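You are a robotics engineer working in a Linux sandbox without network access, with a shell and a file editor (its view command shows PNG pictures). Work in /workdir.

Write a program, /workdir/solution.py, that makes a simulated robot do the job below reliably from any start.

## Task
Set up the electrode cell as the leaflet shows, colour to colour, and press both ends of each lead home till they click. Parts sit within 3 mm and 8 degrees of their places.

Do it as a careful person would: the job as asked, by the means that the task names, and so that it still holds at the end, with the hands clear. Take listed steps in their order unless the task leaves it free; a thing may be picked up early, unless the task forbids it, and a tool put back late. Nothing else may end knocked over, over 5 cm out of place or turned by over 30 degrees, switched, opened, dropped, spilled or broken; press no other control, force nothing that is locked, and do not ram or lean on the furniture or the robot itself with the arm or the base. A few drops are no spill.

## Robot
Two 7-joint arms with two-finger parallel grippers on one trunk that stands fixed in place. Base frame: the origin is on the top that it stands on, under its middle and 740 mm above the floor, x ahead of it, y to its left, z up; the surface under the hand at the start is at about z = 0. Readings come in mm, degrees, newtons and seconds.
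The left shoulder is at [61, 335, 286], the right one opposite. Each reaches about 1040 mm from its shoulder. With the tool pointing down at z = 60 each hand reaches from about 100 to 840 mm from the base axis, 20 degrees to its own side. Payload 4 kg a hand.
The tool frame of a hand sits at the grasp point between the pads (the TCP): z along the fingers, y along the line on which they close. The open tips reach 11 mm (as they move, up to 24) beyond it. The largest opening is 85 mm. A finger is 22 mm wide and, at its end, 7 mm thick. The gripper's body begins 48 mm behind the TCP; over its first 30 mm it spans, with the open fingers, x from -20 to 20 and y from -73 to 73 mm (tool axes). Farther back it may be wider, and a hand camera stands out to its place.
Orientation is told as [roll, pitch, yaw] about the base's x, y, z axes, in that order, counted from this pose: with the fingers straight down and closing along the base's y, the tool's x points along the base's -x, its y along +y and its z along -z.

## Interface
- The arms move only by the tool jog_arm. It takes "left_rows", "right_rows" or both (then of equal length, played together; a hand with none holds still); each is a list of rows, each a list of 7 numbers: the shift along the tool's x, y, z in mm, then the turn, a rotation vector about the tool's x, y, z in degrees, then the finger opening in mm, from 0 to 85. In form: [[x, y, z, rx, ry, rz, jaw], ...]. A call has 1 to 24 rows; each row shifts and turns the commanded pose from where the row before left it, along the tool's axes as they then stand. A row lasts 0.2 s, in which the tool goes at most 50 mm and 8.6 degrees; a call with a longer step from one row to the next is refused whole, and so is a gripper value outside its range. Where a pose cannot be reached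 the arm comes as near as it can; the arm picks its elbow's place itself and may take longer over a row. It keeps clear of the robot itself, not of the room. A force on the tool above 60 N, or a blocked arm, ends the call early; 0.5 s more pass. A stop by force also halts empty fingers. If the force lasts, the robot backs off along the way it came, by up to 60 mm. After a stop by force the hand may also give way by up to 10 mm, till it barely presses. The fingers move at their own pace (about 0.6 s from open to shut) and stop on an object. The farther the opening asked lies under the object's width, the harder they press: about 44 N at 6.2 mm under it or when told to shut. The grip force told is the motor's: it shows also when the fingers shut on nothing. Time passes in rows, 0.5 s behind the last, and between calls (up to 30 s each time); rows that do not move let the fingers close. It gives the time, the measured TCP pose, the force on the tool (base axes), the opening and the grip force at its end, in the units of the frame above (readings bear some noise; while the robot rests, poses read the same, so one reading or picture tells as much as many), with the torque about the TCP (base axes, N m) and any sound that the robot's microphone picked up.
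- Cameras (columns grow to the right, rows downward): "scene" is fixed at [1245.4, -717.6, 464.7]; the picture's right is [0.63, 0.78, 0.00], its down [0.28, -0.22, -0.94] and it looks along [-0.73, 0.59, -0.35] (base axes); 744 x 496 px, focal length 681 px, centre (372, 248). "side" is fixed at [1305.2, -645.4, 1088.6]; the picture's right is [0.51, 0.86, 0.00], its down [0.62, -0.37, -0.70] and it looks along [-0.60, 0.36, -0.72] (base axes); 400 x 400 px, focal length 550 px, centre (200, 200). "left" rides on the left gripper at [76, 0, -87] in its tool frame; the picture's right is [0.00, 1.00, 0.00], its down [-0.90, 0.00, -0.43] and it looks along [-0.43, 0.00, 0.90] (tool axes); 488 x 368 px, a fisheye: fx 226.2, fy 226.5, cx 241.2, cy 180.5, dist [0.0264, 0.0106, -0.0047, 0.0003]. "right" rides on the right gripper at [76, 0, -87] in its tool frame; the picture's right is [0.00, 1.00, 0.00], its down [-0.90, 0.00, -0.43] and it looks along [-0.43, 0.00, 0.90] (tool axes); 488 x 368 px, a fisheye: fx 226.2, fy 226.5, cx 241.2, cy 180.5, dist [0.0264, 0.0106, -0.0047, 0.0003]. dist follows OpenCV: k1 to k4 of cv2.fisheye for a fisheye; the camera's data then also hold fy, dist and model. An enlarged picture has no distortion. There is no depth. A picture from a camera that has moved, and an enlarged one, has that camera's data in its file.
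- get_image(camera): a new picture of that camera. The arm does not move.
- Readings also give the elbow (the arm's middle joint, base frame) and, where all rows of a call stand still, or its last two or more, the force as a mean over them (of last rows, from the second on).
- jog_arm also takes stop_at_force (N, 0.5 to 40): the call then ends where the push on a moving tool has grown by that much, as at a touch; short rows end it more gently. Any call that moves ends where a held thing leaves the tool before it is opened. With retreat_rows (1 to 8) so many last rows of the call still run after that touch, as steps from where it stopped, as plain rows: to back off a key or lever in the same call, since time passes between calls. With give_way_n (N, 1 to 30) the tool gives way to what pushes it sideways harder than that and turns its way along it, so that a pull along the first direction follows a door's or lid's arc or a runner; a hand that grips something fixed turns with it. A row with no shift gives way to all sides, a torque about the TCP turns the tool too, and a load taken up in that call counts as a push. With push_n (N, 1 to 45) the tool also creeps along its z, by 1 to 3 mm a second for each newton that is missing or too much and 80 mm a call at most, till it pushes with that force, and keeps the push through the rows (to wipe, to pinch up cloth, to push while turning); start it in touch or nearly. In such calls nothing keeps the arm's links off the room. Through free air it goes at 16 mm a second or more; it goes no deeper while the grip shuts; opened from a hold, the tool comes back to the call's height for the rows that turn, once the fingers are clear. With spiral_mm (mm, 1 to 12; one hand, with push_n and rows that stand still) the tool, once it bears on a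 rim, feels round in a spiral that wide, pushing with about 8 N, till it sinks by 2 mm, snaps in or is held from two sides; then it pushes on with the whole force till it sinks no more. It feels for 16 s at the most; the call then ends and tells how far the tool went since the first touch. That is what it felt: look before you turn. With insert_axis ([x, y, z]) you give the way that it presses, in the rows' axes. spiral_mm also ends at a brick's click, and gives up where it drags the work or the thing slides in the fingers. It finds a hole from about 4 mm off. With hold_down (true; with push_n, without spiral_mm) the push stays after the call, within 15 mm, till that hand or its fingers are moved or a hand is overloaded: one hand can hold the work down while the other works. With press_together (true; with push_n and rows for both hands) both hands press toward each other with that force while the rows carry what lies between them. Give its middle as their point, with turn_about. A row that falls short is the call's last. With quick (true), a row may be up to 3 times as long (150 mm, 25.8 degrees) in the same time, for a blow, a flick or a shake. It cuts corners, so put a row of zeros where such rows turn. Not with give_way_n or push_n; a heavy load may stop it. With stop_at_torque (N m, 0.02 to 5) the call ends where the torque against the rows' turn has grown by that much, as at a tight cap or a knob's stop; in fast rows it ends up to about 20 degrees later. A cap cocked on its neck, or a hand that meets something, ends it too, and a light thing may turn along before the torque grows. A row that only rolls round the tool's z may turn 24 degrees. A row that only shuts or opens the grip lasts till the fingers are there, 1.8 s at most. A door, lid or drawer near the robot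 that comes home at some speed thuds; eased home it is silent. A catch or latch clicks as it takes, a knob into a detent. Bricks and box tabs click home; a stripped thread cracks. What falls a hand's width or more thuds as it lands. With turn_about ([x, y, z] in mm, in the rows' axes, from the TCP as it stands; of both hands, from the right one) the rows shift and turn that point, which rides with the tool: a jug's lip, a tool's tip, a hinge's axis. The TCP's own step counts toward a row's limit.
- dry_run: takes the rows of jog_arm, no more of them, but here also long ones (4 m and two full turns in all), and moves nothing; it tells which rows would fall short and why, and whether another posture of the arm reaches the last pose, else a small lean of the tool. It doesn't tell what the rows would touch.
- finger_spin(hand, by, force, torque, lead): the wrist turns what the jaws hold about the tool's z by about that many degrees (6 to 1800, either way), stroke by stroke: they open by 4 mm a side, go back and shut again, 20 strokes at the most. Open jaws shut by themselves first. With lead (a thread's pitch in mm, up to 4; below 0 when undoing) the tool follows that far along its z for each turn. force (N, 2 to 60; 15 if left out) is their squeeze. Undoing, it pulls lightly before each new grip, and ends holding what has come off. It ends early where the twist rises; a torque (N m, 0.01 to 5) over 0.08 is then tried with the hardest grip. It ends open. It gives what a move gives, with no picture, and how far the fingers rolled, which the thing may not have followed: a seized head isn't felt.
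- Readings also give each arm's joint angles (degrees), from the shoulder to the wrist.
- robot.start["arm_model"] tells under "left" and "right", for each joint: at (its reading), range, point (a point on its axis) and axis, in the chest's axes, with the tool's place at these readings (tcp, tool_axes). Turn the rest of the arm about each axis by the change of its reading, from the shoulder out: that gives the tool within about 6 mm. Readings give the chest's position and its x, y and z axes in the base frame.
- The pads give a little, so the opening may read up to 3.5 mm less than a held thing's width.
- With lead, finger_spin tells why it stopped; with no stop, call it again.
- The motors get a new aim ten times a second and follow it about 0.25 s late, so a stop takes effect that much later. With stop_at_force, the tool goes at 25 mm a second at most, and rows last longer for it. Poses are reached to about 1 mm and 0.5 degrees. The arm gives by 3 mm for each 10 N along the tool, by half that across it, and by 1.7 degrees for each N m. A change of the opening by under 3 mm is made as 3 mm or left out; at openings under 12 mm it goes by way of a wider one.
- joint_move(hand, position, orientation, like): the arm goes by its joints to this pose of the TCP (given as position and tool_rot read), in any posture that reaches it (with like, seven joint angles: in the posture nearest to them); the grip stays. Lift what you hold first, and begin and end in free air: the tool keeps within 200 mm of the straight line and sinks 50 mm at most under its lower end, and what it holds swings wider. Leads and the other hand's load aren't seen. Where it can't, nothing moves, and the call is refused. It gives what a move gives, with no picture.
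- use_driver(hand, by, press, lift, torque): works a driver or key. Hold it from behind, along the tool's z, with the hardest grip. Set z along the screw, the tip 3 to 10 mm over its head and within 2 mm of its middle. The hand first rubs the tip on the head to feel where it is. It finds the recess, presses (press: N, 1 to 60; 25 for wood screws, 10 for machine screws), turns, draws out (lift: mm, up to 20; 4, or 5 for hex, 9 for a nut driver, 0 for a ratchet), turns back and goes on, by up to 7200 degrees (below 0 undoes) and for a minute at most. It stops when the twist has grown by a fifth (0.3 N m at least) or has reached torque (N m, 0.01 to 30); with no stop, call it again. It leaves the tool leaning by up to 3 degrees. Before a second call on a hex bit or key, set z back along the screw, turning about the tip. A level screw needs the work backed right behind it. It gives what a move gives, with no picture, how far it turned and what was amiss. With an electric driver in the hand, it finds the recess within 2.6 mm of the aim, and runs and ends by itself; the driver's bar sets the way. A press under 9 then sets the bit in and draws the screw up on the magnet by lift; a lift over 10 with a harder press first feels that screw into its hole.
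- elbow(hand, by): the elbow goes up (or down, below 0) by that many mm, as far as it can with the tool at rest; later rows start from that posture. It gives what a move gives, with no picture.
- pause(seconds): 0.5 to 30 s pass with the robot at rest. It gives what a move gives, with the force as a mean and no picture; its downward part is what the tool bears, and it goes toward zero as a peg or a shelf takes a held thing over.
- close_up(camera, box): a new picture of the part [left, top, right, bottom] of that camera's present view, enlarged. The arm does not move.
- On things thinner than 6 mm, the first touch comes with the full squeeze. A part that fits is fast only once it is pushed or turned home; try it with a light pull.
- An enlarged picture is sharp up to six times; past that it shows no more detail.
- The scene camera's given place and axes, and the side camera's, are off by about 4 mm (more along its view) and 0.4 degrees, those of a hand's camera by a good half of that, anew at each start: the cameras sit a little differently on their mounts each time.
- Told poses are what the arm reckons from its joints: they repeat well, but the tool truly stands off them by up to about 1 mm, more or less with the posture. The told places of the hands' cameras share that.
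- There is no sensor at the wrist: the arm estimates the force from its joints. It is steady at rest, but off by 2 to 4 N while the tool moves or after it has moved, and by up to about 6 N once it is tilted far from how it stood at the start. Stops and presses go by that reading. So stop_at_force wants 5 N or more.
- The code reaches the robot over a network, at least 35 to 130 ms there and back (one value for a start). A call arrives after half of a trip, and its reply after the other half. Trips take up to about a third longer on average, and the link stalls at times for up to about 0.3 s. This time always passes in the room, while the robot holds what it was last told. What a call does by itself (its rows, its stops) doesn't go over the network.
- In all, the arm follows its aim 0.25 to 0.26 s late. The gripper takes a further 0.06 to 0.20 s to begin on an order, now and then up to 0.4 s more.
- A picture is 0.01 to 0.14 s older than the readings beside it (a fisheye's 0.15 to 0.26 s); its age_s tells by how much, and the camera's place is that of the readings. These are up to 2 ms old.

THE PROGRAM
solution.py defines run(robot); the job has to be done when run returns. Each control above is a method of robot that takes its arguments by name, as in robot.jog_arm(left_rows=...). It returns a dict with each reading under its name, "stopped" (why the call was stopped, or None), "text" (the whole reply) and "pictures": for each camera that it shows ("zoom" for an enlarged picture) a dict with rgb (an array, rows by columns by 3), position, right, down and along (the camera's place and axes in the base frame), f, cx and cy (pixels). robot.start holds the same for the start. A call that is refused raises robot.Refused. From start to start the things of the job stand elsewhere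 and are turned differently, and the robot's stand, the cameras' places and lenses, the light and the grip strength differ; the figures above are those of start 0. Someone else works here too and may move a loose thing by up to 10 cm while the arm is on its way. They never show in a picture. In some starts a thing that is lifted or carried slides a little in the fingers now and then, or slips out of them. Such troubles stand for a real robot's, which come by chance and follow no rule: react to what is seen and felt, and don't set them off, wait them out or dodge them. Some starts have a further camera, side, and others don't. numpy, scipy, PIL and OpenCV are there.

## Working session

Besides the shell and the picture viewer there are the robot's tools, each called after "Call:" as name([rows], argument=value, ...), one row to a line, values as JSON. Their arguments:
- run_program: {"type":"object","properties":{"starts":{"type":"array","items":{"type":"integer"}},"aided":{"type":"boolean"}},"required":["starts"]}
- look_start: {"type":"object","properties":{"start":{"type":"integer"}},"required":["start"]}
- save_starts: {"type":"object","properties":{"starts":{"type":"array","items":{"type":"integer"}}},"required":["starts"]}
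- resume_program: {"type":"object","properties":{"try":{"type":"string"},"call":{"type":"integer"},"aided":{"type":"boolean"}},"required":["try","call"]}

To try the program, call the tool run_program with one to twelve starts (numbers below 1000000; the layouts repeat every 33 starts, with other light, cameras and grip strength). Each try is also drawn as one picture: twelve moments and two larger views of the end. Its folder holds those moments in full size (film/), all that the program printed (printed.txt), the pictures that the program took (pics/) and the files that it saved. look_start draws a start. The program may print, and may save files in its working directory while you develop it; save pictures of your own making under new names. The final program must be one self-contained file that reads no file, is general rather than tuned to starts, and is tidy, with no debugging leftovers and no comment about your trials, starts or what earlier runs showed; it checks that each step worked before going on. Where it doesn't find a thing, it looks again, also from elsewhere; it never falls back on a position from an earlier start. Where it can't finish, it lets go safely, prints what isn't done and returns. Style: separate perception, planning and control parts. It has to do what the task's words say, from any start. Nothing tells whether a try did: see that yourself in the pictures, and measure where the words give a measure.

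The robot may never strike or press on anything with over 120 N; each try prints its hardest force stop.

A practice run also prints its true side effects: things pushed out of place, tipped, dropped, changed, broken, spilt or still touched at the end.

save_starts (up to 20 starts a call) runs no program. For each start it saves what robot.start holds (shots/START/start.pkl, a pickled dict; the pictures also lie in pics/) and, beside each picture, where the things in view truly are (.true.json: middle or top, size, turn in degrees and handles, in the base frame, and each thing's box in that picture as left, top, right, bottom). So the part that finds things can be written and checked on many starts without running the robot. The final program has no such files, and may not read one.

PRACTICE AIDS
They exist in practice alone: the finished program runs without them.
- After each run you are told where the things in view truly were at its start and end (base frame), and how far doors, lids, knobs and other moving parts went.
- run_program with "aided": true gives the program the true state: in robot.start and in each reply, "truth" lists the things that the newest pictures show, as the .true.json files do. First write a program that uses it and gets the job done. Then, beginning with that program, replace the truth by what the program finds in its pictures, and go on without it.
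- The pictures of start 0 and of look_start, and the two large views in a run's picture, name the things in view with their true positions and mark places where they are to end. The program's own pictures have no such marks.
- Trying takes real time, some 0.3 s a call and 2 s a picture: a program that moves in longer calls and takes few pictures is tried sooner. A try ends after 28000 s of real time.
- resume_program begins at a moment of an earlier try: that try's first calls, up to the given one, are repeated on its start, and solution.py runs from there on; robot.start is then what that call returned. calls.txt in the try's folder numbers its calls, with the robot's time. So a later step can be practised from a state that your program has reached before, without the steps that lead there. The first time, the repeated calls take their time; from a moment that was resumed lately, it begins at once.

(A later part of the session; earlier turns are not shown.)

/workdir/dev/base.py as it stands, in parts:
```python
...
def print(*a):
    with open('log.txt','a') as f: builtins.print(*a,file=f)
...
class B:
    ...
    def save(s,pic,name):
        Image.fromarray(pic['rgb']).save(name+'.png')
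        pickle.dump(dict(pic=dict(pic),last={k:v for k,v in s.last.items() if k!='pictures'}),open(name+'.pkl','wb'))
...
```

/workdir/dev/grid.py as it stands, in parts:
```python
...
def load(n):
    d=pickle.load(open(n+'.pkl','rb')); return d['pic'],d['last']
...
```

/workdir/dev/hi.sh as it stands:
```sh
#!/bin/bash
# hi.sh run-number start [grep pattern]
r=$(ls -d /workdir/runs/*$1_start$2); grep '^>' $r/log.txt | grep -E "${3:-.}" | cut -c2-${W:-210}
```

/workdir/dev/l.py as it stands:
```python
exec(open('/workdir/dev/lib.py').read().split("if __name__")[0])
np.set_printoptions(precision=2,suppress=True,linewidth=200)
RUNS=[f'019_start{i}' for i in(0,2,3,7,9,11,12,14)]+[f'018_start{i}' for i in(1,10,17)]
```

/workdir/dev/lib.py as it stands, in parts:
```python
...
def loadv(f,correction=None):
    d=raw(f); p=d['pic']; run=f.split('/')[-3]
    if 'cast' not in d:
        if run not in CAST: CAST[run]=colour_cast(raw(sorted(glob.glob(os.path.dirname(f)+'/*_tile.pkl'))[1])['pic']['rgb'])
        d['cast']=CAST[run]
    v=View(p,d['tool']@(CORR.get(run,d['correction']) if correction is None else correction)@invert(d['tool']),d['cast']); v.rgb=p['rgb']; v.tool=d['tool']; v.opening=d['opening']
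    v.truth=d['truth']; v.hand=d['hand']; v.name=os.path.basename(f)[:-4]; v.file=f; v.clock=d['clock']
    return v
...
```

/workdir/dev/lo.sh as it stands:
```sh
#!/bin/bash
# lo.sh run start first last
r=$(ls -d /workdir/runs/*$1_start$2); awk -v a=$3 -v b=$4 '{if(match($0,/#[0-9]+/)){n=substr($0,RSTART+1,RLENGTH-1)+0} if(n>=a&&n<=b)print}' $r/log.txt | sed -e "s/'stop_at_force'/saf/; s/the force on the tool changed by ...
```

```bash
cd /workdir; cat dev/tr.py; python dev/tr.py 032_5 280 460 gp,gc,rp,rc,bp,bc | cut -c1-200 | head -60
```

```text
import pickle,glob,sys
# tr.py RUN_START first last names(short, comma)  : truth changes over time
r,s=sys.argv[1].split('_'); a,b=int(sys.argv[2]),int(sys.argv[3]); last={}
for f in sorted(glob.glob(f'/workdir/runs/{r}_start{s}/v/v*.pkl')):
    n=int(f.split('/')[-1][1:5])
    if not a<=n<=b: continue
    t=pickle.load(open(f,'rb'))['truth']; out=[]
    for k in t:
        sh=''.join(w[0] for w in k.split())
        if len(sys.argv)>4 and sh not in sys.argv[4].split(','): continue
        c=[int(x) for x in t[k]['centre']]
        if k not in last or max(abs(x-y) for x,y in zip(c,last[k]))>4: out.append(f"{sh}{c}t{t[k]['tilt']}".replace(' ','')); last[k]=c
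    if out: print(f.split('/')[-1][1:24],*out)
0281_inspect_end-blue-c gc[456,-117,65]t0 gc[762,-203,-734]t90 gp[861,-523,-734]t90 rc[663,-24,8]t90 rp[836,-267,6]t90 bc[526,-257,8]t90 bp[761,-44,6]t90
0307_attempt-blue-conne bc[517,-329,8]t90 bp[727,-94,6]t90
0332_sight-blue-connect bc[467,-106,173]t3 bp[424,-299,6]t90
0356_check-blue-connect bc[465,-105,148]t1
0389_inspect_end-red-co rc[640,-302,8]t90 rp[829,-264,6]t90
0412_sight-red-connecto rc[468,-132,176]t4 rp[500,-277,10]t103
0439_check-red-connecto rc[466,-132,148]t1 rp[499,-265,6]t90
```

```bash
cd /workdir; W=170 dev/hi.sh 032 5 | grep -v -E 'share|sketch' | awk '/attempt green electrode/{f=1} f' | head -60
```

```text
#242 attempt green electrode  
      ends ['blue connector']  [104, 0, 0]
 #251 inspect_end blue connector = True [518.5  25.8   6.5]z[1.0, -0.07, 0.02]y86.1 d[ 3.6 -0.  -1.2] true#251 [518, 28, 8] y86 t90 
 #251 plan_install blue connector = Plan(14.6 tilt 60 G[ 2.7 21.1 -0.2] to [ 469.9 -102.7  147.3]z[0.0, -0.01, 1.0]y9.9) 
 #251 plan_fetch blue connector = Plan(8.1 tilt 90 G[ -1.   22.6 -12.5] to [ 520.6 -256.9    7.5]z[0.44, -0.9, 0.0]y25.9) 
 #257 inspect_cord blue connector = z[9, 7, 4, 3, 2, 2, 2, 2, 7, 5, 5] e[1, 1, 1, 1, 1, 1, 1, 1, 1, 1, 4] [518.5  25.8   6.5]z[1.0, -0.07, 0.02]y86.1  true#257 [518, 28,
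 #257 plan_hoist blue connector = Hoist(4.8 at [530.7  51.9  24. ] hang 52 to [ 580.6 -296.9   76.5]) 
   #261 refine blue connector = True [518.2  25.6   6.6]z[1.0, -0.08, 0.02]y85.7 d[-0.3 -0.2  0. ] true#261 [518, 28, 8] y86 t90 
  #266 take blue connector  
   #275 let_go blue connector  [ 520.7 -257.5    6.8]z[0.44, -0.9, -0.0]y26.1  true#275 [526, -257, 8] y60 t90 
  #275 put_down blue connector  
 #275 fetch blue connector  
      ends ['blue connector']  [85, 42, 35]
 #284 inspect_end blue connector = True [ 525.4 -258.8    7.4]z[0.85, -0.51, 0.16]y60.5 d[ 4.7 -1.4  0.6] true#284 [526, -257, 8] y60 t90 
 #284 plan_install blue connector = Plan(26.8 tilt 45 G[ 3.2 20.2  3.9] to [ 469.9 -102.7  147.3]z[0.0, -0.01, 1.0]y4.9) 
 #284 plan_fetch blue connector = Plan(8.4 tilt 90 G[  3.5  22.1 -10.5] to [ 520.6 -256.9    7.5]z[0.48, -0.87, 0.0]y29.0) 
 #290 inspect_cord blue connector = z[11, 13, 7, 3, 3, 2, 1, 3, 4, 8, 13] e[1, 1, 1, 1, 1, 1, 1, 1, 1, 1, 9] [ 525.4 -258.8    7.4]z[0.85, -0.51, 0.16]y60.5  true#290 [5
 #290 plan_hoist blue connector = Hoist(4.1 at [ 551.  -243.9   28.9] hang 52 to [ 580.6 -331.9   76.5]) 
 #304 hoist blue connector  
      ends ['blue connector']  [83, 0, 0]
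 #316 inspect_end blue connector = True [ 515.8 -331.1    6.7]z[0.77, -0.64, 0.04]y50.9  true#316 [517, -329, 8] y53 t90 
 #316 plan_install blue connector = Plan(12.5 tilt 60 G[ 5.  20.8 -2.2] to [ 469.9 -102.7  147.3]z[0.0, -0.01, 1.0]y-165.1) 
 #316 plan_fetch blue connector = Plan(11.0 tilt 90 G[  4.6  19.4 -12.5] to [ 520.6 -331.9    7.5]z[0.77, -0.64, 0.0]y50.4) 
  #320 refine blue connector = True [ 515.  -330.8    6.8]z[0.78, -0.62, 0.04]y52.1 d[-0.8  0.2  0.1] true#320 [517, -329, 8] y53 t90 
 #325 take blue connector  
 #329 lay_out blue connector  
  #333 sight blue connector = [11.7  0.8 17.8]z[0.87, -0.0, -0.49]y-96.7 
   sight moved [-0.1  0.8  0.3] 1deg err [-0.7  0.3] true tilt 3 believed 1
     press [-0.8 -0.6 -0. ] 4.8:0 2.5:0 1.8:0 0.4:3 -0.4:4
     press [-0.5 -0.4 -0. ] 10.9:4 9.2:6 8.4:7 7.5:9 6.9:12 3.1:8!
  #352 let_go blue connector  [ 469.7 -103.   146.5]z[0.01, -0.01, 1.0]y-165.1  true#352 [465, -105, 148] y-159 t1 
 #352 insert blue connector = True 
 #353 park   
 #356 check blue connector = True [ 468.3 -103.   147.1]z[-0.02, 0.02, 1.0]y-165.1 d[-1.4 -0.   0.6] true#356 [465, -105, 148] y-159 t1 
#356 attempt blue connector  cpu12
      ends ['red connector']  [0, 0, 78]
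 #368 inspect_end red connector = True [661.9 -20.7   7.4]z[-0.84, -0.54, 0.11]y-58.0 d[  7.8 -12.4  -3.3] true#368 [663, -24, 8] y-59 t90 
 #368 plan_install red connector = Plan(inf) 
 #368 plan_fetch red connector = Plan(5.1 tilt -72 G[-8.5 22.7 -2.8] to [ 640.6 -296.9    7.5]z[-0.84, -0.54, 0.0]y-57.3) 
   #372 refine red connector = True [662.3 -20.7   7.4]z[-0.85, -0.51, 0.11]y-59.7 d[ 0.3 -0.1  0. ] true#372 [663, -24, 8] y-59 t90 
  #377 take red connector  
   #386 let_go red connector  [ 640.8 -297.8    7.3]z[-0.84, -0.54, 0.0]y-57.3  true#386 [640, -302, 8] y-56 t90 
  #386 put_down red connector  
 #386 fetch red connector  
      ends ['red connector']  [29, 0, 111]
 #395 inspect_end red connector = True [ 639.  -298.5    7. ]z[-0.83, -0.55, 0.08]y-56.6 d[-1.9 -0.7 -0.3] true#395 [640, -302, 8] y-56 t90 
 #395 plan_install red connector = Plan(4.9 tilt -75 G[-0.5 21.  -4.9] to [ 469.9 -128.9  147.4]z[0.01, -0.01, 1.0]y-145.0) 
  #399 refine red connector = True [ 638.9 -298.5    7.1]z[-0.83, -0.55, 0.08]y-56.5 d[-0.  0.  0.] true#399 [640, -302, 8] y-56 t90 
 #404 take red connector  
 #409 lay_out red connector  
  #416 sight red connector = [-10.7  -0.8  18.4]z[-0.97, 0.0, -0.23]y90.3 
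   sight moved [-1.4 -0.8 -0.4] 2deg err [-0.9 -0.2] true tilt 4 believed 1
     press [-0.4  0.4  0. ] 4.6:0 3.0:1 1.5:4 0.4:5 -0.4:7
     press [-0.1 -0.2 -0. ] 10.9:7 9.4:8 8.7:10 8.0:12 7.2:14 3.5:11!
  #435 let_go red connector  [ 469.1 -128.5  147.3]z[0.0, -0.01, 1.0]y-145.1  true#435 [466, -132, 148] y-144 t1 
 #435 insert red connector = True 
 #436 park   
 #439 check red connector = True [ 470.3 -129.2  147.4]z[0.01, -0.0, 1.0]y-145.1 d[ 1.2 -0.7  0.1] true#439 [466, -132, 148] y-144 t1 
#439 attempt red connector  cpu6
      ends []  [0, 0, 0]
```

```bash
cd /workdir; python - <<'E'
import pickle,glob
for run in ('031','032'):
  last={}
  for f in sorted(glob.glob(f'/workdir/runs/{run}_start5/v/v*.pkl')):
    n=int(f.split('/')[-1][1:5])
    if n>420: break
    d=pickle.load(open(f,'rb')); t=d['truth']; out=[]
    for k in ('green plug','green connector','red plug','red connector','blue plug','blue connector'):
        if k in t:
            c=[int(x) for x in t[k]['centre']]
            if k not in last or max(abs(x-y) for x,y in zip(c,last[k][0]))>4: out.append(f"{k}{c}(seen#{t[k]['n']}, before#{last.get(k,(0,0))[1]})")
            last[k]=(c,t[k]['n'])
    if out: print(run,n,round(d['clock']),*out)
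E
W=150 dev/lo.sh 032 5 257 281 | grep -v share; ls runs/032_start5 runs/032_start5/film
```

```text
031 8 7 green plug[843, -203, 6](seen#8, before#0) green connector[734, -246, 7](seen#8, before#0) red plug[859, -147, 6](seen#8, before#0) red connector[655, -10, 8](seen#8, before#0) blue plug[801, -18, 6](seen#8, before#0) blue connector[518, 28, 8](seen#8, before#0)
031 387 556 green plug[485, -1866, -734](seen#387, before#371) green connector[543, -1755, -730](seen#387, before#371) red plug[867, -243, 6](seen#387, before#371) red connector[661, -16, 7](seen#387, before#371) blue plug[758, -69, 6](seen#387, before#371) blue connector[583, -317, 9](seen#387, before#371)
031 416 611 blue plug[746, -115, 6](seen#416, before#399) blue connector[648, -349, 10](seen#416, before#399)
032 9 8 green plug[843, -203, 6](seen#9, before#0) green connector[734, -246, 7](seen#9, before#0) red plug[859, -147, 6](seen#9, before#0) red connector[655, -10, 8](seen#9, before#0) blue plug[801, -18, 6](seen#9, before#0) blue connector[518, 28, 8](seen#9, before#0)
032 278 393 green plug[861, -523, -734](seen#278, before#261) green connector[762, -203, -734](seen#278, before#261) red plug[836, -267, 6](seen#278, before#261) red connector[663, -24, 8](seen#278, before#261) blue plug[761, -44, 6](seen#278, before#261) blue connector[526, -257, 8](seen#278, before#261)
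032 307 446 blue plug[727, -94, 6](seen#307, before#290) blue connector[517, -329, 8](seen#307, before#290)
032 332 494 blue plug[424, -299, 6](seen#332, before#320) blue connector[467, -106, 173](seen#332, before#320)
032 356 515 blue connector[465, -105, 148](seen#356, before#333)
032 389 568 red plug[829, -264, 6](seen#389, before#372) red connector[640, -302, 8](seen#389, before#372)
032 412 618 red plug[500, -277, 10](seen#412, before#399) red connector[468, -132, 176](seen#412, before#399)
> #257 inspect_cord blue connector = z[9, 7, 4, 3, 2, 2, 2, 2, 7, 5, 5] e[1, 1, 1, 1, 1, 1, 1, 1, 1, 1, 4] [518.5  25.8   6.5]z[1.0, -0.07, 0.02]y86.1
> #257 plan_hoist blue connector = Hoist(4.8 at [530.7  51.9  24. ] hang 52 to [ 580.6 -296.9   76.5]) 
  #258 t365.8 r1 [572.3, -22.1, 163.9] [-17, -18, 155] F [-0.2, 0.1, 0.1] o 22.1  
  #259 t367.5 r6 [503.5, 13.0, 88.4] [-10, 1, 176] F [0.5, -0.2, 0.3] o 21.8  
>   #261 refine blue connector = True [518.2  25.6   6.6]z[1.0, -0.08, 0.02]y85.7 d[-0.3 -0.2  0. ] true#261 [518, 28, 8] y86 t90 
  #262 t370.3 r5 [503.7, 17.7, 64.8] [-10, 1, 176] F [0.3, -0.9, -0.6] o 21.8 {saf: 6.0} 
  #263 t371.6 r4 [504.4, 18.5, 47.6] [-10, 1, 176] F [-0.1, 0.1, 0.9] o 21.8 {saf: 6.0} 
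  #264 t373.8 r8 [505.0, 22.8, 29.2] [-10, 1, 176] F [0.4, 1.1, 1.1] o 21.8 {saf: 6.0} 
  #265 t375.0 r1 [505.2, 22.3, 29.0] [-10, 2, 176] F [1.5, 0.6, 0.3] o 14.7  
  #266 t376.9 r7 [505.0, 22.5, 63.5] [-10, 2, 176] F [0.7, -0.3, -1.4] o 14.7 {saf: 12} 
>  #266 take blue connector  
  #267 t380.5 r15 [511.0, -246.9, 63.9] [-10, 0, 116] F [0.3, 0.0, -0.5] o 14.7  ['heard: thud, thud']
  #268 t381.5 r2 [512.3, -246.6, 58.1] [-10, 0, 116] F [-0.2, 0.1, 0.1] o 14.7 {saf: 6.0} 
  #269 t382.2 r1 [510.9, -248.6, 56.0] [-10, 0, 116] F [0.9, 0.1, 0.5] o 14.7 {saf: 6.0} 
  #270 t385.6 r14 [511.6, -248.4, 29.6] [-10, 0, 116] F [-0.3, 0.0, 3.7] o 14.7 {saf: 6.0} 
  #271 t386.4 r1 [511.7, -248.4, 29.6] [-10, 0, 116] F [-0.3, -0.2, 3.9] o 14.7  
  #272 t387.4 r1 [511.5, -248.1, 29.0] [-10, 0, 116] F [-0.6, 0.3, -0.1] o 26.9  
  #273 t388.5 r3 [508.4, -249.0, 48.5] [-10, 0, 116] F [0.7, -0.4, -1.5] o 26.9  
  #274 t389.4 r1 [503.5, -251.5, 78.1] [-10, 0, 116] F [0.8, -0.1, -0.4] o 26.9  
  #275 t390.4 r1 [503.6, -251.9, 78.3] [-10, 0, 116] F [0.3, -0.4, 0.8] o 44.8  
>   #275 let_go blue connector  [ 520.7 -257.5    6.8]z[0.44, -0.9, -0.0]y26.1  true#275 [526, -257, 8] y60 t90 
>  #275 put_down blue connector  
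> #275 fetch blue connector  
  #276 t391.8 r3 [468.0, -236.9, 164.2] [-13, -1, 118] F [0.0, -1.9, 0.2] o 44.8  
  #279 t395.7 r11 [476.2, -221.2, 163.9] [12, 0, -180] F [-0.1, -0.6, -1.2] o 44.8  
runs/032_start5:
calls.txt
film
film.png
log.txt
pics
printed.txt
solution.py
v

runs/032_start5/film:
00_0s.png
01_36s.png
02_79s.png
03_131s.png
04_186s.png
05_267s.png
06_375s.png
07_520s.png
08_676s.png
09_836s.png
10_978s.png
11_1101s.png
```

```bash
cd /workdir; ls runs/032_start5/v | head -20 | tr '\n' ' '; ls runs/032_start5/v | awk '$0>"v0240" && $0<"v0290"' | tr '\n' ' '; cat dev/ov.py; python - <<'E'
from PIL import Image
a=Image.open('/workdir/runs/032_start5/film/06_375s.png'); b=Image.open('/workdir/runs/032_start5/film/07_520s.png'); print(a.size)
W=Image.new('RGB',(a.width*2,a.height)); W.paste(a,(0,0)); W.paste(b,(a.width,0)); W.save('/tmp/v.png')
E
```

```text
plan251.pk plan284.pk plan316.pk plan368.pk plan395.pk start.pk v0009_survey-.pkl v0012_survey-.pkl v0015_survey-.pkl v0018_survey-.pkl v0021_inspect-potentiostat.pkl v0024_inspect-potentiostat.pkl v0029_calibrate-.pkl v0032_calibrate-.pkl v0035_calibrate-.pkl v0039_calibrate-.pkl v0042_calibrate-.pkl v0045_calibrate-.pkl v0048_inspect-potentiostat.pkl v0051_inspect-potentiostat.pkl v0242_check-green-electrode.pkl v0245_inspect_end-blue-connector.pkl v0248_inspect_end-blue-connector.pkl v0251_inspect_end-blue-connector.pkl v0254_inspect_cord-blue-connector.pkl v0257_inspect_cord-blue-connector.pkl v0261_refine-blue-connector.pkl v0278_inspect_end-blue-connector.pkl v0281_inspect_end-blue-connector.pkl v0284_inspect_end-blue-connector.pkl v0287_inspect_cord-blue-connector.pkl # ov.py cols scale run:tag,tag ... : pictures with the believed models drawn in
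exec(open('/workdir/dev/l.py').read())
def overlay(f,draw=True):
    v=loadv(f); d=raw(f); im=v.rgb.copy(); P=dict(d['poses']); nm=v.name.split('-',1)[1].replace('-',' ') if '-' in v.name else ''
    if d.get('held') is not None and draw:
        miss=[n for n in SEATS if n not in P and n not in d['seated']]
        n=nm if nm in miss else miss[0] if miss else None
        if n: show(v,KINDS[n].model,d['tool']@d['held'],im,(255,0,255),60)
    for n,T in P.items():
        if draw and n!='leaflet' and v.shows(carry(T,KINDS[n].model[0][0])).any(): show(v,KINDS[n].model,T,im,(0,255,255),60 if KINDS[n].size<50 else 200)
    return cv2.resize(im,None,fx=480/max(im.shape),fy=480/max(im.shape),interpolation=cv2.INTER_AREA),f.split('start')[1].split('/')[0]+' '+v.name
def files(specs):
    F=[]
    for a in specs:
        r,tags=a.split(':'); r=r.replace('_','_start')
        for t in tags.split(','): F+=sorted(glob.glob(f'/workdir/runs/*{r}/v/v*{t}*.pkl'))
    return F
if __name__=='__main__':
    R=[overlay(f,not os.environ.get('RAW')) for f in files(sys.argv[3:])]
    tile([r[0] for r in R],int(sys.argv[1]),float(sys.argv[2]),names=[r[1] for r in R])
(640, 400)
```

View /tmp/v.png

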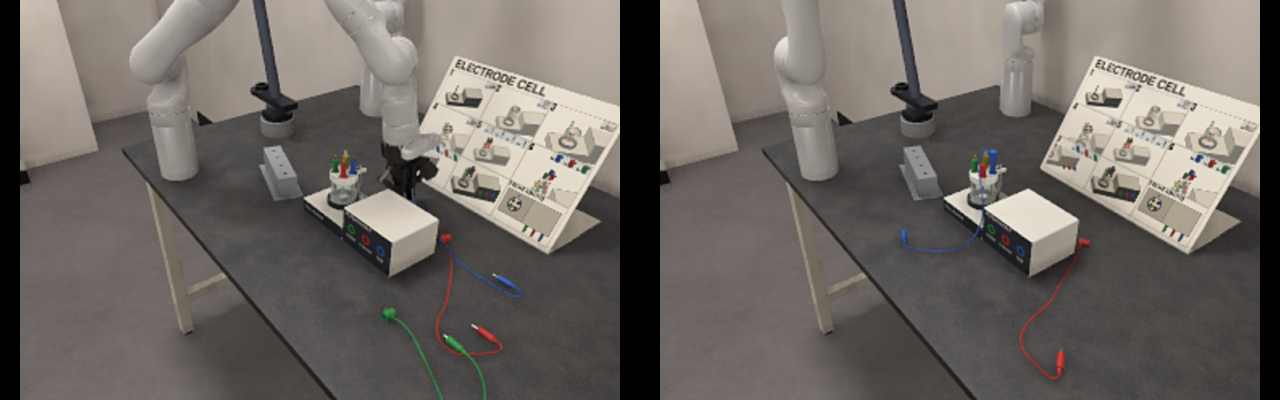

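```bash
cd /workdir; cat dev/l.py; python - <<'E'
exec(open('/workdir/dev/l.py').read())
ims=[]
for f in ['v0015_survey-','v0018_survey-']:
    v=loadv(f'/workdir/runs/032_start5/v/{f}.pkl'); print(v.rgb.shape)
    ims.append(v.rgb)
W=np.concatenate([cv2.resize(i,(700,700)) for i in ims],1); cv2.imwrite('/tmp/v.png',W[...,::-1])
E
```

```text
exec(open('/workdir/dev/lib.py').read().split("if __name__")[0])
np.set_printoptions(precision=2,suppress=True,linewidth=200)
RUNS=[f'019_start{i}' for i in(0,2,3,7,9,11,12,14)]+[f'018_start{i}' for i in(1,10,17)]
(488, 488, 3)
(488, 488, 3)
```

View /tmp/v.png

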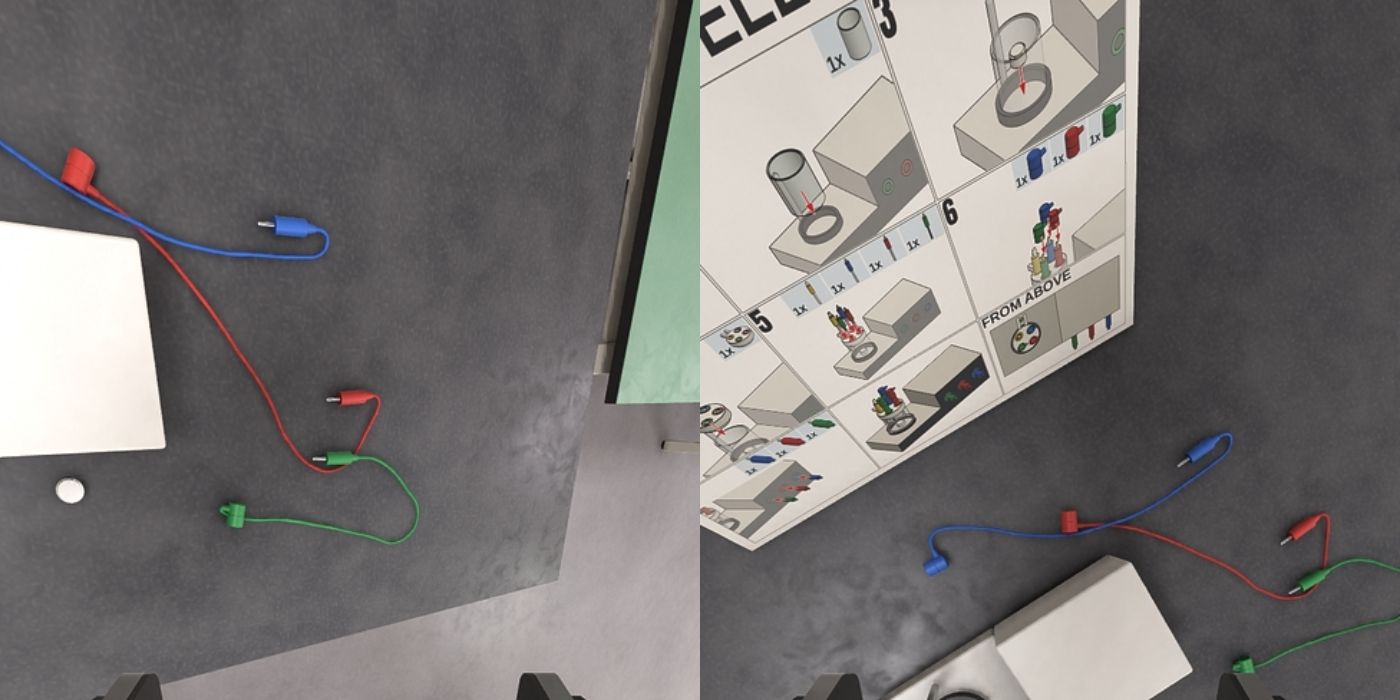

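```bash
cd /workdir; W=190 dev/hi.sh 032 10 | grep -v -E 'share|sketch|ends|let_go|refine|take|put_down' | awk '/attempt red connector/{f=1} f' | head -44
```

```text
#294 attempt red connector  
 #304 inspect_end blue connector = True [845.1 -45.6   7.4]z[0.98, -0.22, -0.05]y77.3 d[-6.1 -4.   0.1] true#304 [845, -43, 8] y78 t90 
 #304 plan_install blue connector = Plan(inf) 
 #304 plan_fetch blue connector = Plan(8.8 tilt 120 G[  1.5  20.5 -14.4] to [ 621.1 -296.4    7.5]z[0.3, -0.95, 0.0]y17.5) 
 #310 inspect_cord blue connector = z[8, 6, 4, 3, 3, 3, 3, 4, 4, 3, 2] e[1, 1, 1, 1, 1, 1, 1, 1, 1, 1, 1] [845.1 -45.6   7.4]z[0.98, -0.22, -0.05]y77.3  true#310 [845, -43, 8] y78 t90 
 #310 plan_hoist blue connector = Hoist(inf) 
 #328 fetch blue connector  
 #338 inspect_end blue connector = True [ 623.4 -297.8    7.1]z[0.78, -0.63, -0.05]y50.7 d[ 1.3 -1.7 -0.2] true#338 [625, -296, 8] y52 t90 
 #338 plan_install blue connector = Plan(inf) 
 #338 plan_fetch blue connector = Plan(8.4 tilt 90 G[  1.6  18.9 -10.5] to [ 621.1 -296.4    7.5]z[-0.16, -0.99, 0.0]y-9.1) 
 #344 inspect_cord blue connector = z[8, 8, 5, 3, 2, 2, 2, 2, 2, 2, 2] e[1, 1, 1, 1, 1, 1, 1, 1, 1, 2, 4] [ 623.4 -297.8    7.1]z[0.78, -0.63, -0.05]y50.7  true#344 [625, -296, 8] y52 t90 
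 #344 plan_hoist blue connector = Hoist(4.3 at [ 645.5 -278.5   24.9] hang 52 to [ 681.2 -331.3   76.5]) 
 #358 hoist blue connector  
 #370 inspect_end blue connector = True [ 625.9 -337.2    8.5]z[0.87, -0.49, 0.01]y61.0  true#370 [627, -335, 8] y62 t90 
 #370 plan_install blue connector = Plan(inf) 
 #370 plan_fetch blue connector = Plan(inf) 
 #376 inspect_cord blue connector = z[13, 15, 14, 11, 7, 6, 3, 2, 3, 3, 2] e[1, 1, 1, 1, 1, 1, 1, 2, 2, 3, 3] [ 625.9 -337.2    8.5]z[0.87, -0.49, 0.01]y61.0  true#376 [627, -335, 8] y62 t9
 #376 plan_hoist blue connector = Hoist(3.8 at [ 643.9 -314.9   31.4] hang 52 to [ 681.  -256.3   76.5]) 
 #390 hoist blue connector  
 #402 inspect_end blue connector = True [ 629.2 -269.8    7.9]z[0.83, 0.55, -0.06]y122.8  true#402 [627, -268, 8] y125 t90 
 #402 plan_install blue connector = Plan(inf) 
#402 attempt blue connector TROUBLE the hand can't get at the blue connector true#402 [627, -268, 8] y125 t90
 #411 check blue connector = False [ 629.2 -269.8    7.9]z[0.83, 0.55, -0.06]y122.8  true#411 [627, -268, 8] y125 t90 
 #420 inspect_end blue connector = True [ 629.5 -269.4    7.6]z[0.79, 0.61, 0.06]y128.4 d[ 0.3  0.4 -0.3] true#420 [627, -268, 8] y125 t90 
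 #420 plan_install blue connector = Plan(32.6 tilt -60 G[ 2.8 21.2 -0.2] to [ 570.6 -104.8  147.2]z[0.0, -0.01, 1.0]y94.5) 
 #420 plan_fetch blue connector = Plan(8.3 tilt 90 G[  2.7  20.3 -14.5] to [ 681.2 -331.3    7.5]z[-0.14, 0.99, 0.0]y-172.0) 
 #426 inspect_cord blue connector = z[10, 16, 17, 13, 8, 5, 4, 3, 2, 2, 2] e[1, 1, 1, 1, 1, 1, 9, 9, 6, 1, 1] [ 629.5 -269.4    7.6]z[0.79, 0.61, 0.06]y128.4  true#426 [627, -268, 8] y125 t
 #426 plan_hoist blue connector = Hoist(3.4 at [ 618.5 -242.9   30.8] hang 52 to [ 681.2 -331.3   76.5]) 
 #440 hoist blue connector  
 #453 inspect_end blue connector = True [ 650.  -350.7    7.6]z[0.79, 0.61, -0.1]y126.4  true#453 [648, -349, 8] y129 t90 
 #453 plan_install blue connector = Plan(inf) 
 #453 plan_fetch blue connector = Plan(inf) 
 #459 inspect_cord blue connector = z[11, 15, 16, 15, 10, 5, 2, 2, 2, 2, 4] e[1, 1, 1, 1, 1, 1, 1, 1, 1, 1, 1] [ 650.  -350.7    7.6]z[0.79, 0.61, -0.1]y126.4  true#459 [648, -349, 8] y129 
 #459 plan_hoist blue connector = Hoist(3.7 at [ 633.4 -318.2   32.1] hang 60 to [ 681.  -256.3   84.5]) 
 #473 hoist blue connector  
 #485 inspect_end blue connector = True [ 648.6 -280.9    7.2]z[0.74, 0.67, -0.04]y131.4  true#485 [646, -279, 9] y132 t90 
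 #485 plan_install blue connector = Plan(inf) 
 #485 plan_fetch blue connector = Plan(inf) 
 #491 inspect_cord blue connector = z[13, 16, 17, 14, 10, 4, 2, 2, 2, 2, 2] e[1, 1, 1, 1, 1, 1, 1, 1, 1, 1, 1] [ 648.6 -280.9    7.2]z[0.74, 0.67, -0.04]y131.4  true#491 [646, -279, 9] y132
 #491 plan_hoist blue connector = Hoist(3.8 at [ 632.5 -253.    32.4] hang 56 to [ 681.2 -331.3   80.5]) 
 #505 hoist blue connector  
 #518 inspect_end blue connector = True [ 648.9 -352.8    7.1]z[0.77, 0.63, -0.1]y127.5  true#518 [646, -351, 9] y130 t90 
 #518 plan_install blue connector = Plan(inf) 
#518 attempt blue connector TROUBLE the hand can't get at the blue connector true#518 [646, -351, 9] y130 t90
```

```bash
cd /workdir; cat dev/lib.py | head -30; sed -n '/^class Scene/,$p' src/c_things.py
```

```text
import pickle,glob,sys,time,os
def src(*names):
    return ''.join(open(f).read() for f in sorted(glob.glob('/workdir/src/*.py')) if not names or os.path.basename(f)[0] in names)
open('/tmp/SRC.py','w').write(src()); exec(compile(src(),'/tmp/SRC.py','exec'))
from PIL import Image
CAST={}; CORR={}
def raw(f):
    d=pickle.load(open(f,'rb')); p=d['pic']; p['rgb']=np.ascontiguousarray(cv2.imdecode(p['png'],1)[...,::-1]); return d
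def loadv(f,correction=None):
    d=raw(f); p=d['pic']; run=f.split('/')[-3]
    if 'cast' not in d:
        if run not in CAST: CAST[run]=colour_cast(raw(sorted(glob.glob(os.path.dirname(f)+'/*_tile.pkl'))[1])['pic']['rgb'])
        d['cast']=CAST[run]
    v=View(p,d['tool']@(CORR.get(run,d['correction']) if correction is None else correction)@invert(d['tool']),d['cast']); v.rgb=p['rgb']; v.tool=d['tool']; v.opening=d['opening']
    v.truth=d['truth']; v.hand=d['hand']; v.name=os.path.basename(f)[:-4]; v.file=f; v.clock=d['clock']
    return v
def views(run,tag='',correction=None): return [loadv(f,correction) for f in sorted(glob.glob(f'/workdir/runs/{run}/v/v*_{tag}*.pkl'))]
def tile(ims,cols,scale=1,out='/tmp/v.png',names=None):
    ims=[(np.clip(i,0,1)*255).astype(np.uint8) if i.dtype!=np.uint8 else i for i in ims]
    ims=[np.dstack([i]*3) if i.ndim==2 else i for i in ims]
    ims=[cv2.resize(i,None,fx=scale,fy=scale,interpolation=cv2.INTER_AREA if scale<1 else cv2.INTER_CUBIC) if scale!=1 else i.copy() for i in ims]
    H=max(i.shape[0] for i in ims);W=max(i.shape[1] for i in ims); rows=(len(ims)+cols-1)//cols
    s=np.zeros((H*rows,W*cols,3),np.uint8)
    for k,i in enumerate(ims):
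        if names: cv2.putText(i,str(names[k]),(2,12),0,.42,(255,255,0))
        s[k//cols*H:k//cols*H+i.shape[0],k%cols*W:k%cols*W+i.shape[1]]=i
    Image.fromarray(s).save(out)
def dots(im,v,P,col=(0,255,255),r=1):
    for u in v.project(np.asarray(P,float).reshape(-1,3)):
        if np.all(np.abs(u)<5000): cv2.circle(im,tuple((u*16).astype(int).tolist()),r*12,col,-1,cv2.LINE_AA,4)
class Scene:
    """Where the things are believed to be."""

    def __init__(self, open_side):
        self.open_side, self.kinds, self.poses = open_side, dict(KINDS), {}
        self.seated, self.racked = set(), list(HOLES)
        self.hints = {}                 # where to look first for things whose pose isn't known
        self.doubtful = set()           # ends of leads that are too covered to tell how they lie
        self.cables = {}                # by colour, places on the leads round the end that was inspected last
        self.other_arm = []
        self.misses = []                # tool poses from which taking a part went wrong
        self.fixed = [post([60, y, 0], [60, y, 335], 52) for y in (-330, 330)]          # the robot's own columns
        self.fixed += [post(0 * Z, 150 * Z, 75), post(0 * Z, 1000 * Z, 30), box([-430, -230], [-999, 999], [0, 1500]),
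                       box([-999, 2000], sorted([-420 * open_side, -620 * open_side]), [0, 1500])]      # and the walls

    def solids(self, names):
        return [solid for name in names if name in self.poses for solid in placed(self.poses[name], KINDS[name].solids)]

    def obstacles(self, without=(), floor=0.0, other_arm=True):
        unknown = [] if "leaflet" in self.poses else [box([150, 1150], [-600, 600], [0, 270])]
        things = self.solids(name for name in self.poses
                             if name not in without and (name in self.seated or sort_of(name) not in TAILS))
        return Obstacles(self.fixed + self.other_arm * other_arm + unknown + things, floor)

    def tethered(self, name, hang=0.0, without=()):
        """The obstacles for a hand that holds a part, or holds its cable so far from it."""
        world = self.obstacles(without)
        for other in self.seated.intersection(ends_of(colour_of(name))) if sort_of(name) in TAILS else []:
            world.leash = origin(self.poses[other]), CABLE - hang
        return world

    def cruise(self):
        """The height above which no cable hangs."""
        return 175.0 if any(sort_of(name) == "connector" for name in self.seated) else 0.0

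    def ground(self, name):
        """The height of what a thing stands on."""
        line = self.poses[name][:3, 3] * [1, 1, 0] + np.arange(0.5, self.poses[name][2, 3] + 2)[:, None] * Z
        return float((Obstacles(self.solids(["potentiostat", "holder"])).distance(line) < 0).sum())

    def note(self, name, T):
        """Put a thing down as being at this pose; what it carries goes along."""
        for part in self.seated:
            if SEATS[part][0] == name:
                self.note(part, T @ invert(self.poses[name]) @ self.poses[part])
        self.poses[name] = T
        if name == "holder":
            self.poses.update({f"{colour} electrode": T @ pose([RACK[colour], 0, 68]) for colour in self.racked})

    def lose(self, name, place):
        if name not in ("potentiostat", "holder"):        # those stay in the way till they are found
            self.poses.pop(name, None)
        self.hints[name] = place * [1, 1, 0]

    def unrack(self, name):
        self.racked = [colour for colour in self.racked if f"{colour} electrode" != name]
        self.kinds["holder"] = holder(self.racked)

    def seat(self, name):
        host, seat = SEATS[name]
        return self.poses[host] @ seat

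    def strands(self, name):
        """Places that may get in the way as this part is taken: on its own lead, and on the others."""
        if sort_of(name) not in TAILS:
            return np.zeros((2, 0, 4))
        own = self.cables[colour_of(name)]
        own = own[Obstacles(self.solids([name]), -np.inf).distance(own[:, :3]) > 7]
        others = [self.cables[colour] for colour in LEADS if colour != colour_of(name)]
        return own[own[:, 3] <= 3.6], np.concatenate([own[own[:, 3] > 3.6], *others])

    def cord(self, name, views):
        """How the cable runs from an end of a lead."""
        tails = self.poses[name][None]
        if sort_of(name) == "connector" and name in self.doubtful:
            flip, roll = grid([0, 180], np.arange(0, 360, 15))
            tails = tails @ spin(X, flip) @ spin(Z, roll)
        return trace_cable(colour_of(name), views, Obstacles(self.solids(["potentiostat", name])),
                           carry(tails, TAILS[sort_of(name)]), axis(tails, 2 if sort_of(name) == "plug" else 0))

    def find_ends(self, colour, views):
        """Note the loose ends of a lead that are among the places on it; gives their names."""
        loose, found = [name for name in ends_of(colour) if name not in self.seated], {}
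        seats = Obstacles([solid for name in (*ends_of(colour), f"{colour} electrode")
                           for solid in placed(self.seat(name), KINDS[name].solids)], -np.inf)
        thick = self.cables[colour]
        thick = thick[(thick[:, 3] > 3.6) & (seats.distance(thick[:, :3]) > 6)]
        attitudes = frame(np.r_[heading(*grid(np.arange(0, 360, 45), [0, -40, 40])), [Z, -Z]], [0.3, 0.5, 0.1])
        for _ in range(3):
            if len(thick):
                near = norm(thick[:, :3] - thick[thick[:, 3].argmax(), :3]) < 25
                guesses, thick = pose(thick[near, :3].mean(0), attitudes), thick[~near]
                fits = {name: best_fit(KINDS[name].model, views, guesses, (4, 4, 4, 20, 20, 20), 6) for name in loose}
                name = max(loose, key=lambda name: fits[name][1])
                if fits[name][1] > found.get(name, 0.3):
                    self.poses[name], found[name] = fits[name]
        for name, share in found.items():
            margin = np.inf
            if sort_of(name) == "connector":
                self.poses[name], margin = find_tail(self.poses[name], colour, views)
            (self.doubtful.add if margin < 0.08 or share < KINDS[name].enough else self.doubtful.discard)(name)
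        return list(found)

    def search(self, name, views, area=TABLE, most=4):
        """Where in the views a thing may be, as (pose, share of its outline seen), best first."""
        kind, found = self.kinds[name], []
        others = [other for other in self.poses if other != name]
        screens = Obstacles(self.fixed + self.solids(other for other in others if other in self.seated
                                                     or other == "leaflet" or "electrode" in other and name != "holder"))
        supports = Obstacles(self.solids(other for other in others if other in ("potentiostat", "holder")))
        for rest in kind.rests:
            marks = [(*spot, view) for view in views for spot in spots(view, rest.look, rest.height, rest.radius, rest.inner, area)]
            tried = 0
            for _, place, view in sorted(marks, key=lambda mark: -mark[0]):
                ray = np.linspace(place, view.eye, 200)
                if tried == most or screens.distance(ray[6:], 5).min() < 2:
                    continue
                inside = np.flatnonzero(supports.distance(ray - rest.height * Z + Z, 5) < 0) if rest.height < 30 else []
                if len(inside) and supports.distance(ray, 5).min() < 0:         # it lies on top of something
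                    place = ray[inside[-1]]
                guesses = pose(place - rest.height * Z, turn(Z, np.arange(rest.turns) * 360 / rest.turns)) @ rest.attitude
                found.append(best_fit(kind.model, [view], guesses, rest.spread, rest.reach))
                tried += 1
        found.sort(key=lambda one: -one[1])
        return [(T, share) for i, (T, share) in enumerate(found)
                if all(norm(origin(T) - origin(better)) > 12 for better, _ in found[:i])]
```

```bash
cd /workdir; sed -n '1,/^class Scene/p' src/c_things.py
```

```text
# ---- The things of the job. Each has a frame whose z points up as it stands, or back as it goes in ----

LEADS = ("blue", "green", "red")
CONNECTORS, PLUGS = ([f"{colour} {end}" for colour in LEADS] for end in ("connector", "plug"))
HOLES = {"yellow": (-13.4, 13.4), "blue": (13.4, 13.4), "red": (13.4, -13.4), "green": (-13.4, -13.4)}
SOCKETS = {"green": 28.0, "red": 70.0, "blue": 112.0}
RACK = {"red": -60.0, "yellow": -20.0, "green": 20.0, "blue": 60.0}
RING = np.array([-75.0, 0, 35])         # the middle of the ring's floor on the potentiostat
TAILS = {"connector": [17.0, 0, 4.7], "plug": [0.0, 0, 23]}           # where the cable leaves each end of a lead
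CABLE = 340.0                           # how far apart those ends may be taken
TABLE = ((-60.0, 1100.0), (-420.0, 420.0))

# Where each part belongs, in the order of the leaflet: on which thing, and how in that thing's frame.
SEATS = {
    "glass": ("potentiostat", pose(RING)),
    "magnet": ("glass", pose([0, 0, 4])),
    "lid": ("potentiostat", pose(RING + 52 * Z)),
    **{f"{colour} electrode": ("lid", pose([x, y, 36])) for colour, (x, y) in HOLES.items()},
    **{f"{colour} connector": (f"{colour} electrode", pose([0, 0, 24.5])) for colour in LEADS},
    **{f"{colour} plug": ("potentiostat", pose([SOCKETS[colour], -74.3, 48], turn(X, 90))) for colour in LEADS},
}


class Rest(NamedTuple):
    """One way in which a thing may rest, and the round mark by which it is spotted then."""
    attitude: np.ndarray                # its pose, with the mark straight above the origin
    height: float                       # of the mark
    look: str
    radius: float
    inner: float = 0.0                  # of a mark that is a ring
    turns: int = 1                      # how many headings to try
    reach: float = 6.0
    spread: tuple = (4, 4, 1, 0.3, 0.3, 15)


class Kind(NamedTuple):
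    model: list
    solids: list                        # its body first
    rests: list
    size: float                         # radius of a ball that holds it
    enough: float = 0.42                # the share of its outline that shows it beyond doubt


def lying(colour, radius):
    return Rest(pose(radius * Z, turn(Y, 90)), radius, colour, 8, turns=8, spread=(5, 5, 2, 8, 8, 25))


def electrode(colour):
    radius, look, top = (2.6, "light", 26) if colour == "yellow" else (1.7, "yellow", 24)
    return Kind([(rod(-14 * Z, 14 * Z, 5.9), colour), (rod(14 * Z, top * Z, radius), look)],
                [post(-14 * Z, 14 * Z, 6), post(-58 * Z, -14 * Z, 3), post(14 * Z, top * Z, radius)],
                [Rest(pose(68 * Z), 72, colour, 7, spread=(4, 4, 1.5, 1, 1, 0.01)), lying(colour, 6)], 30)


def holder(colours):
    """The holder with these electrodes in it."""
    heads = [(rod([RACK[c], 0, 54], [RACK[c], 0, 82], 5.9), c) for c in colours]
    return Kind([(block([-82, 82], [-20.5, 20.5], [54]), "light"), *heads],
                [box([-83, 83], [-22, 22], [0, 55]), box([-89, 89], [-36, 36], [0, 10])],
                [Rest(pose(-RACK[c] * X), 72, c, 7, 0, 30, 10, (5, 5, 1, 0.1, 0.1, 8)) for c in colours[:2]], 100, 0.3)


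def connector(colour):
    return Kind([(rod(-10.5 * Z, 10.5 * Z, 7.5), colour)],
                [post(-10.5 * Z, 10.5 * Z, 7.5), post([7, 0, 4.7], [17, 0, 4.7], 2.4)],
                [lying(colour, 7.5), Rest(pose(10.5 * Z), 12, colour, 8, spread=(4, 4, 2, 5, 5, 0.01))], 20)


def plug(colour):
    return Kind([(rod(-14 * Z, 14 * Z, 6), colour), (rod(14 * Z, 23 * Z, 3.6, 2.3), colour),
                 (rod(-27.5 * Z, -14 * Z, 1.7), "light")],
                [post(-14 * Z, 14 * Z, 6), post(-28 * Z, -14 * Z, 1.8), post(14 * Z, 24 * Z, 3)], [lying(colour, 6)], 30)


KINDS = {
    "potentiostat": Kind(
        [(rod(RING, RING + 11 * Z, 34.3), "dark"), (disc(RING + 11 * Z, 28.5), "pale"),
         (block([-139.4, 30], [-59.7, 59.7], [35]), "light"), (block([0, 139.4], [-59.7, 59.7], [83.5]), "light")],
        [box([-140, 140], [-60, 60], [0, 35]), box([0, 140], [-60.5, 60], [0, 84]), post(RING, RING + 11 * Z, 34.5),
         post([-75, 45, 35], [-75, 45, 111], 4)],
        [Rest(pose([75, 0, 0]), 46, "dark", 34.3, 28.5, 24, 20, (6, 6, 0.3, 0.05, 0.05, 10))], 160),
    "leaflet": Kind(
        [(np.array([[x, y, z] for x in (-210, 210) for y, z in ((-96, 2), (56, 263))], float), "light")],
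        [(pose([0, -20, 132], turn(X, -30.2)), np.array([214, 8, 156]), False), box([-214, 214], [-50, 100], [0, 70]),
         box([-214, 214], [10, 100], [0, 180])],
        [], 260),
    "holder": holder(list(HOLES)),
    "glass": Kind(
        [(disc(60 * Z, 28), "pale"), (disc(60 * Z, 25), "dim")], [post(0 * Z, 60 * Z, 28)],
        [Rest(pose(), 60, "pale", 28.3, 24.7, reach=4, spread=(4, 4, 1, 0.3, 0.3, 0.01))], 45),
    "magnet": Kind(
        [(rod(0 * Z, 11 * Z, 9.5), "light")], [post(0 * Z, 11 * Z, 9.5)],
        [Rest(pose(), 8, "light", 10, spread=(4, 4, 1, 0.3, 0.3, 0.01))], 15, 0.55),
    "lid": Kind(
        [(rod(8 * Z, 22 * Z, 30), "light"), *((block([4.7 * s, 9.4 * s], [28, 52.7], [14, 22]), "light") for s in (-1, 1)),
         *((disc([x, y, 22], 9), colour) for colour, (x, y) in HOLES.items())],
        [post(0 * Z, 22 * Z, 30), box([-10, 10], [25, 53], [13, 22])],
        [Rest(pose(), 20, "light", 30, turns=12, reach=8)], 55),
    **{f"{colour} electrode": electrode(colour) for colour in HOLES},
    **{f"{colour} connector": connector(colour) for colour in LEADS},
    **{f"{colour} plug": plug(colour) for colour in LEADS},
}
RINGS = {colour: (disc([x, -60.5, 48], 11.2, Y), colour) for colour, x in SOCKETS.items()}
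FRONT = [*RINGS.values(), KINDS["potentiostat"].model[-1]]
GLASS_FLOOR = [(disc(4 * Z, 25), "dim")]
MAGNET_IN_GLASS = [(rod(0 * Z, 11 * Z, 9.5), "pale")]


def find_tail(body, colour, views):
    """Turn a connector's body so that its tail is where the views show one. Also tells how much
    better that is than a tail at the other end."""
    flip, roll = grid([0, 180], np.arange(0, 360, 6))
    poses = body @ spin(X, flip) @ spin(Z, roll)
    along, around = grid(np.arange(-9.0, 2), np.arange(0, 360, 45))
    tail = carry(poses, TAILS["connector"] + along[:, None] * X + 1.2 * heading(around)[:, [2, 0, 1]])
    score = 0
    for view in views:
        free = np.ones(view.size[::-1], np.uint8)
        cv2.fillConvexPoly(free, cv2.convexHull(np.int32(view.project(carry(body, rod(-11 * Z, 11 * Z, 8))))), 0)
        x, y = np.moveaxis(np.clip(view.project(tail), 0, view.size - 1).astype(int), -1, 0)
        score = score + (free[y, x] * (2 * view.sample(LOOKS[colour][0], tail) - 1)).mean(1) / len(views)
    best = score.argmax()
    return poses[best], score[best] - 1.3 * max(score[flip != flip[best]].max(), 0)


def find_leaflet(views, open_side):
    """The leaflet is too large for one view: try it everywhere along the wall, against all of them."""
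    x, y, yaw = grid(np.arange(150, 960, 24), np.arange(60, 380, 20), np.arange(-42, 43, 7))
    guesses = pose(np.c_[x, -open_side * y, 0 * x], turn(Z, yaw + 90 + 90 * open_side))
    model = KINDS["leaflet"].model
    places, outward, _ = outline(model, np.array([0, -500, 420]), 32)
    score = 0
    for view in views:
        inside, outside = (carry(guesses, places + side * outward) for side in (-18, 18))
        step = np.log((view.sample(0, inside) + 15) / (view.sample(0, outside) + 15))
        score = score + (np.tanh(2 * step) * view.shows(inside) * view.shows(outside)).sum(1)
    return best_fit(model, views, guesses[np.argsort(score)[-3:]], (15, 15, 1, 0.1, 0.1, 5), 25)


def sort_of(name):
    return name.split()[-1]


def colour_of(name):
    return name.split()[0]


def ends_of(colour):
    return [f"{colour} plug", f"{colour} connector"]


def middle(name, T):
    return carry(T, KINDS[name].model[0][0].mean(0))


def around(place, reach):
    return [(place[i] - reach, place[i] + reach) for i in (0, 1)]


class Scene:
```

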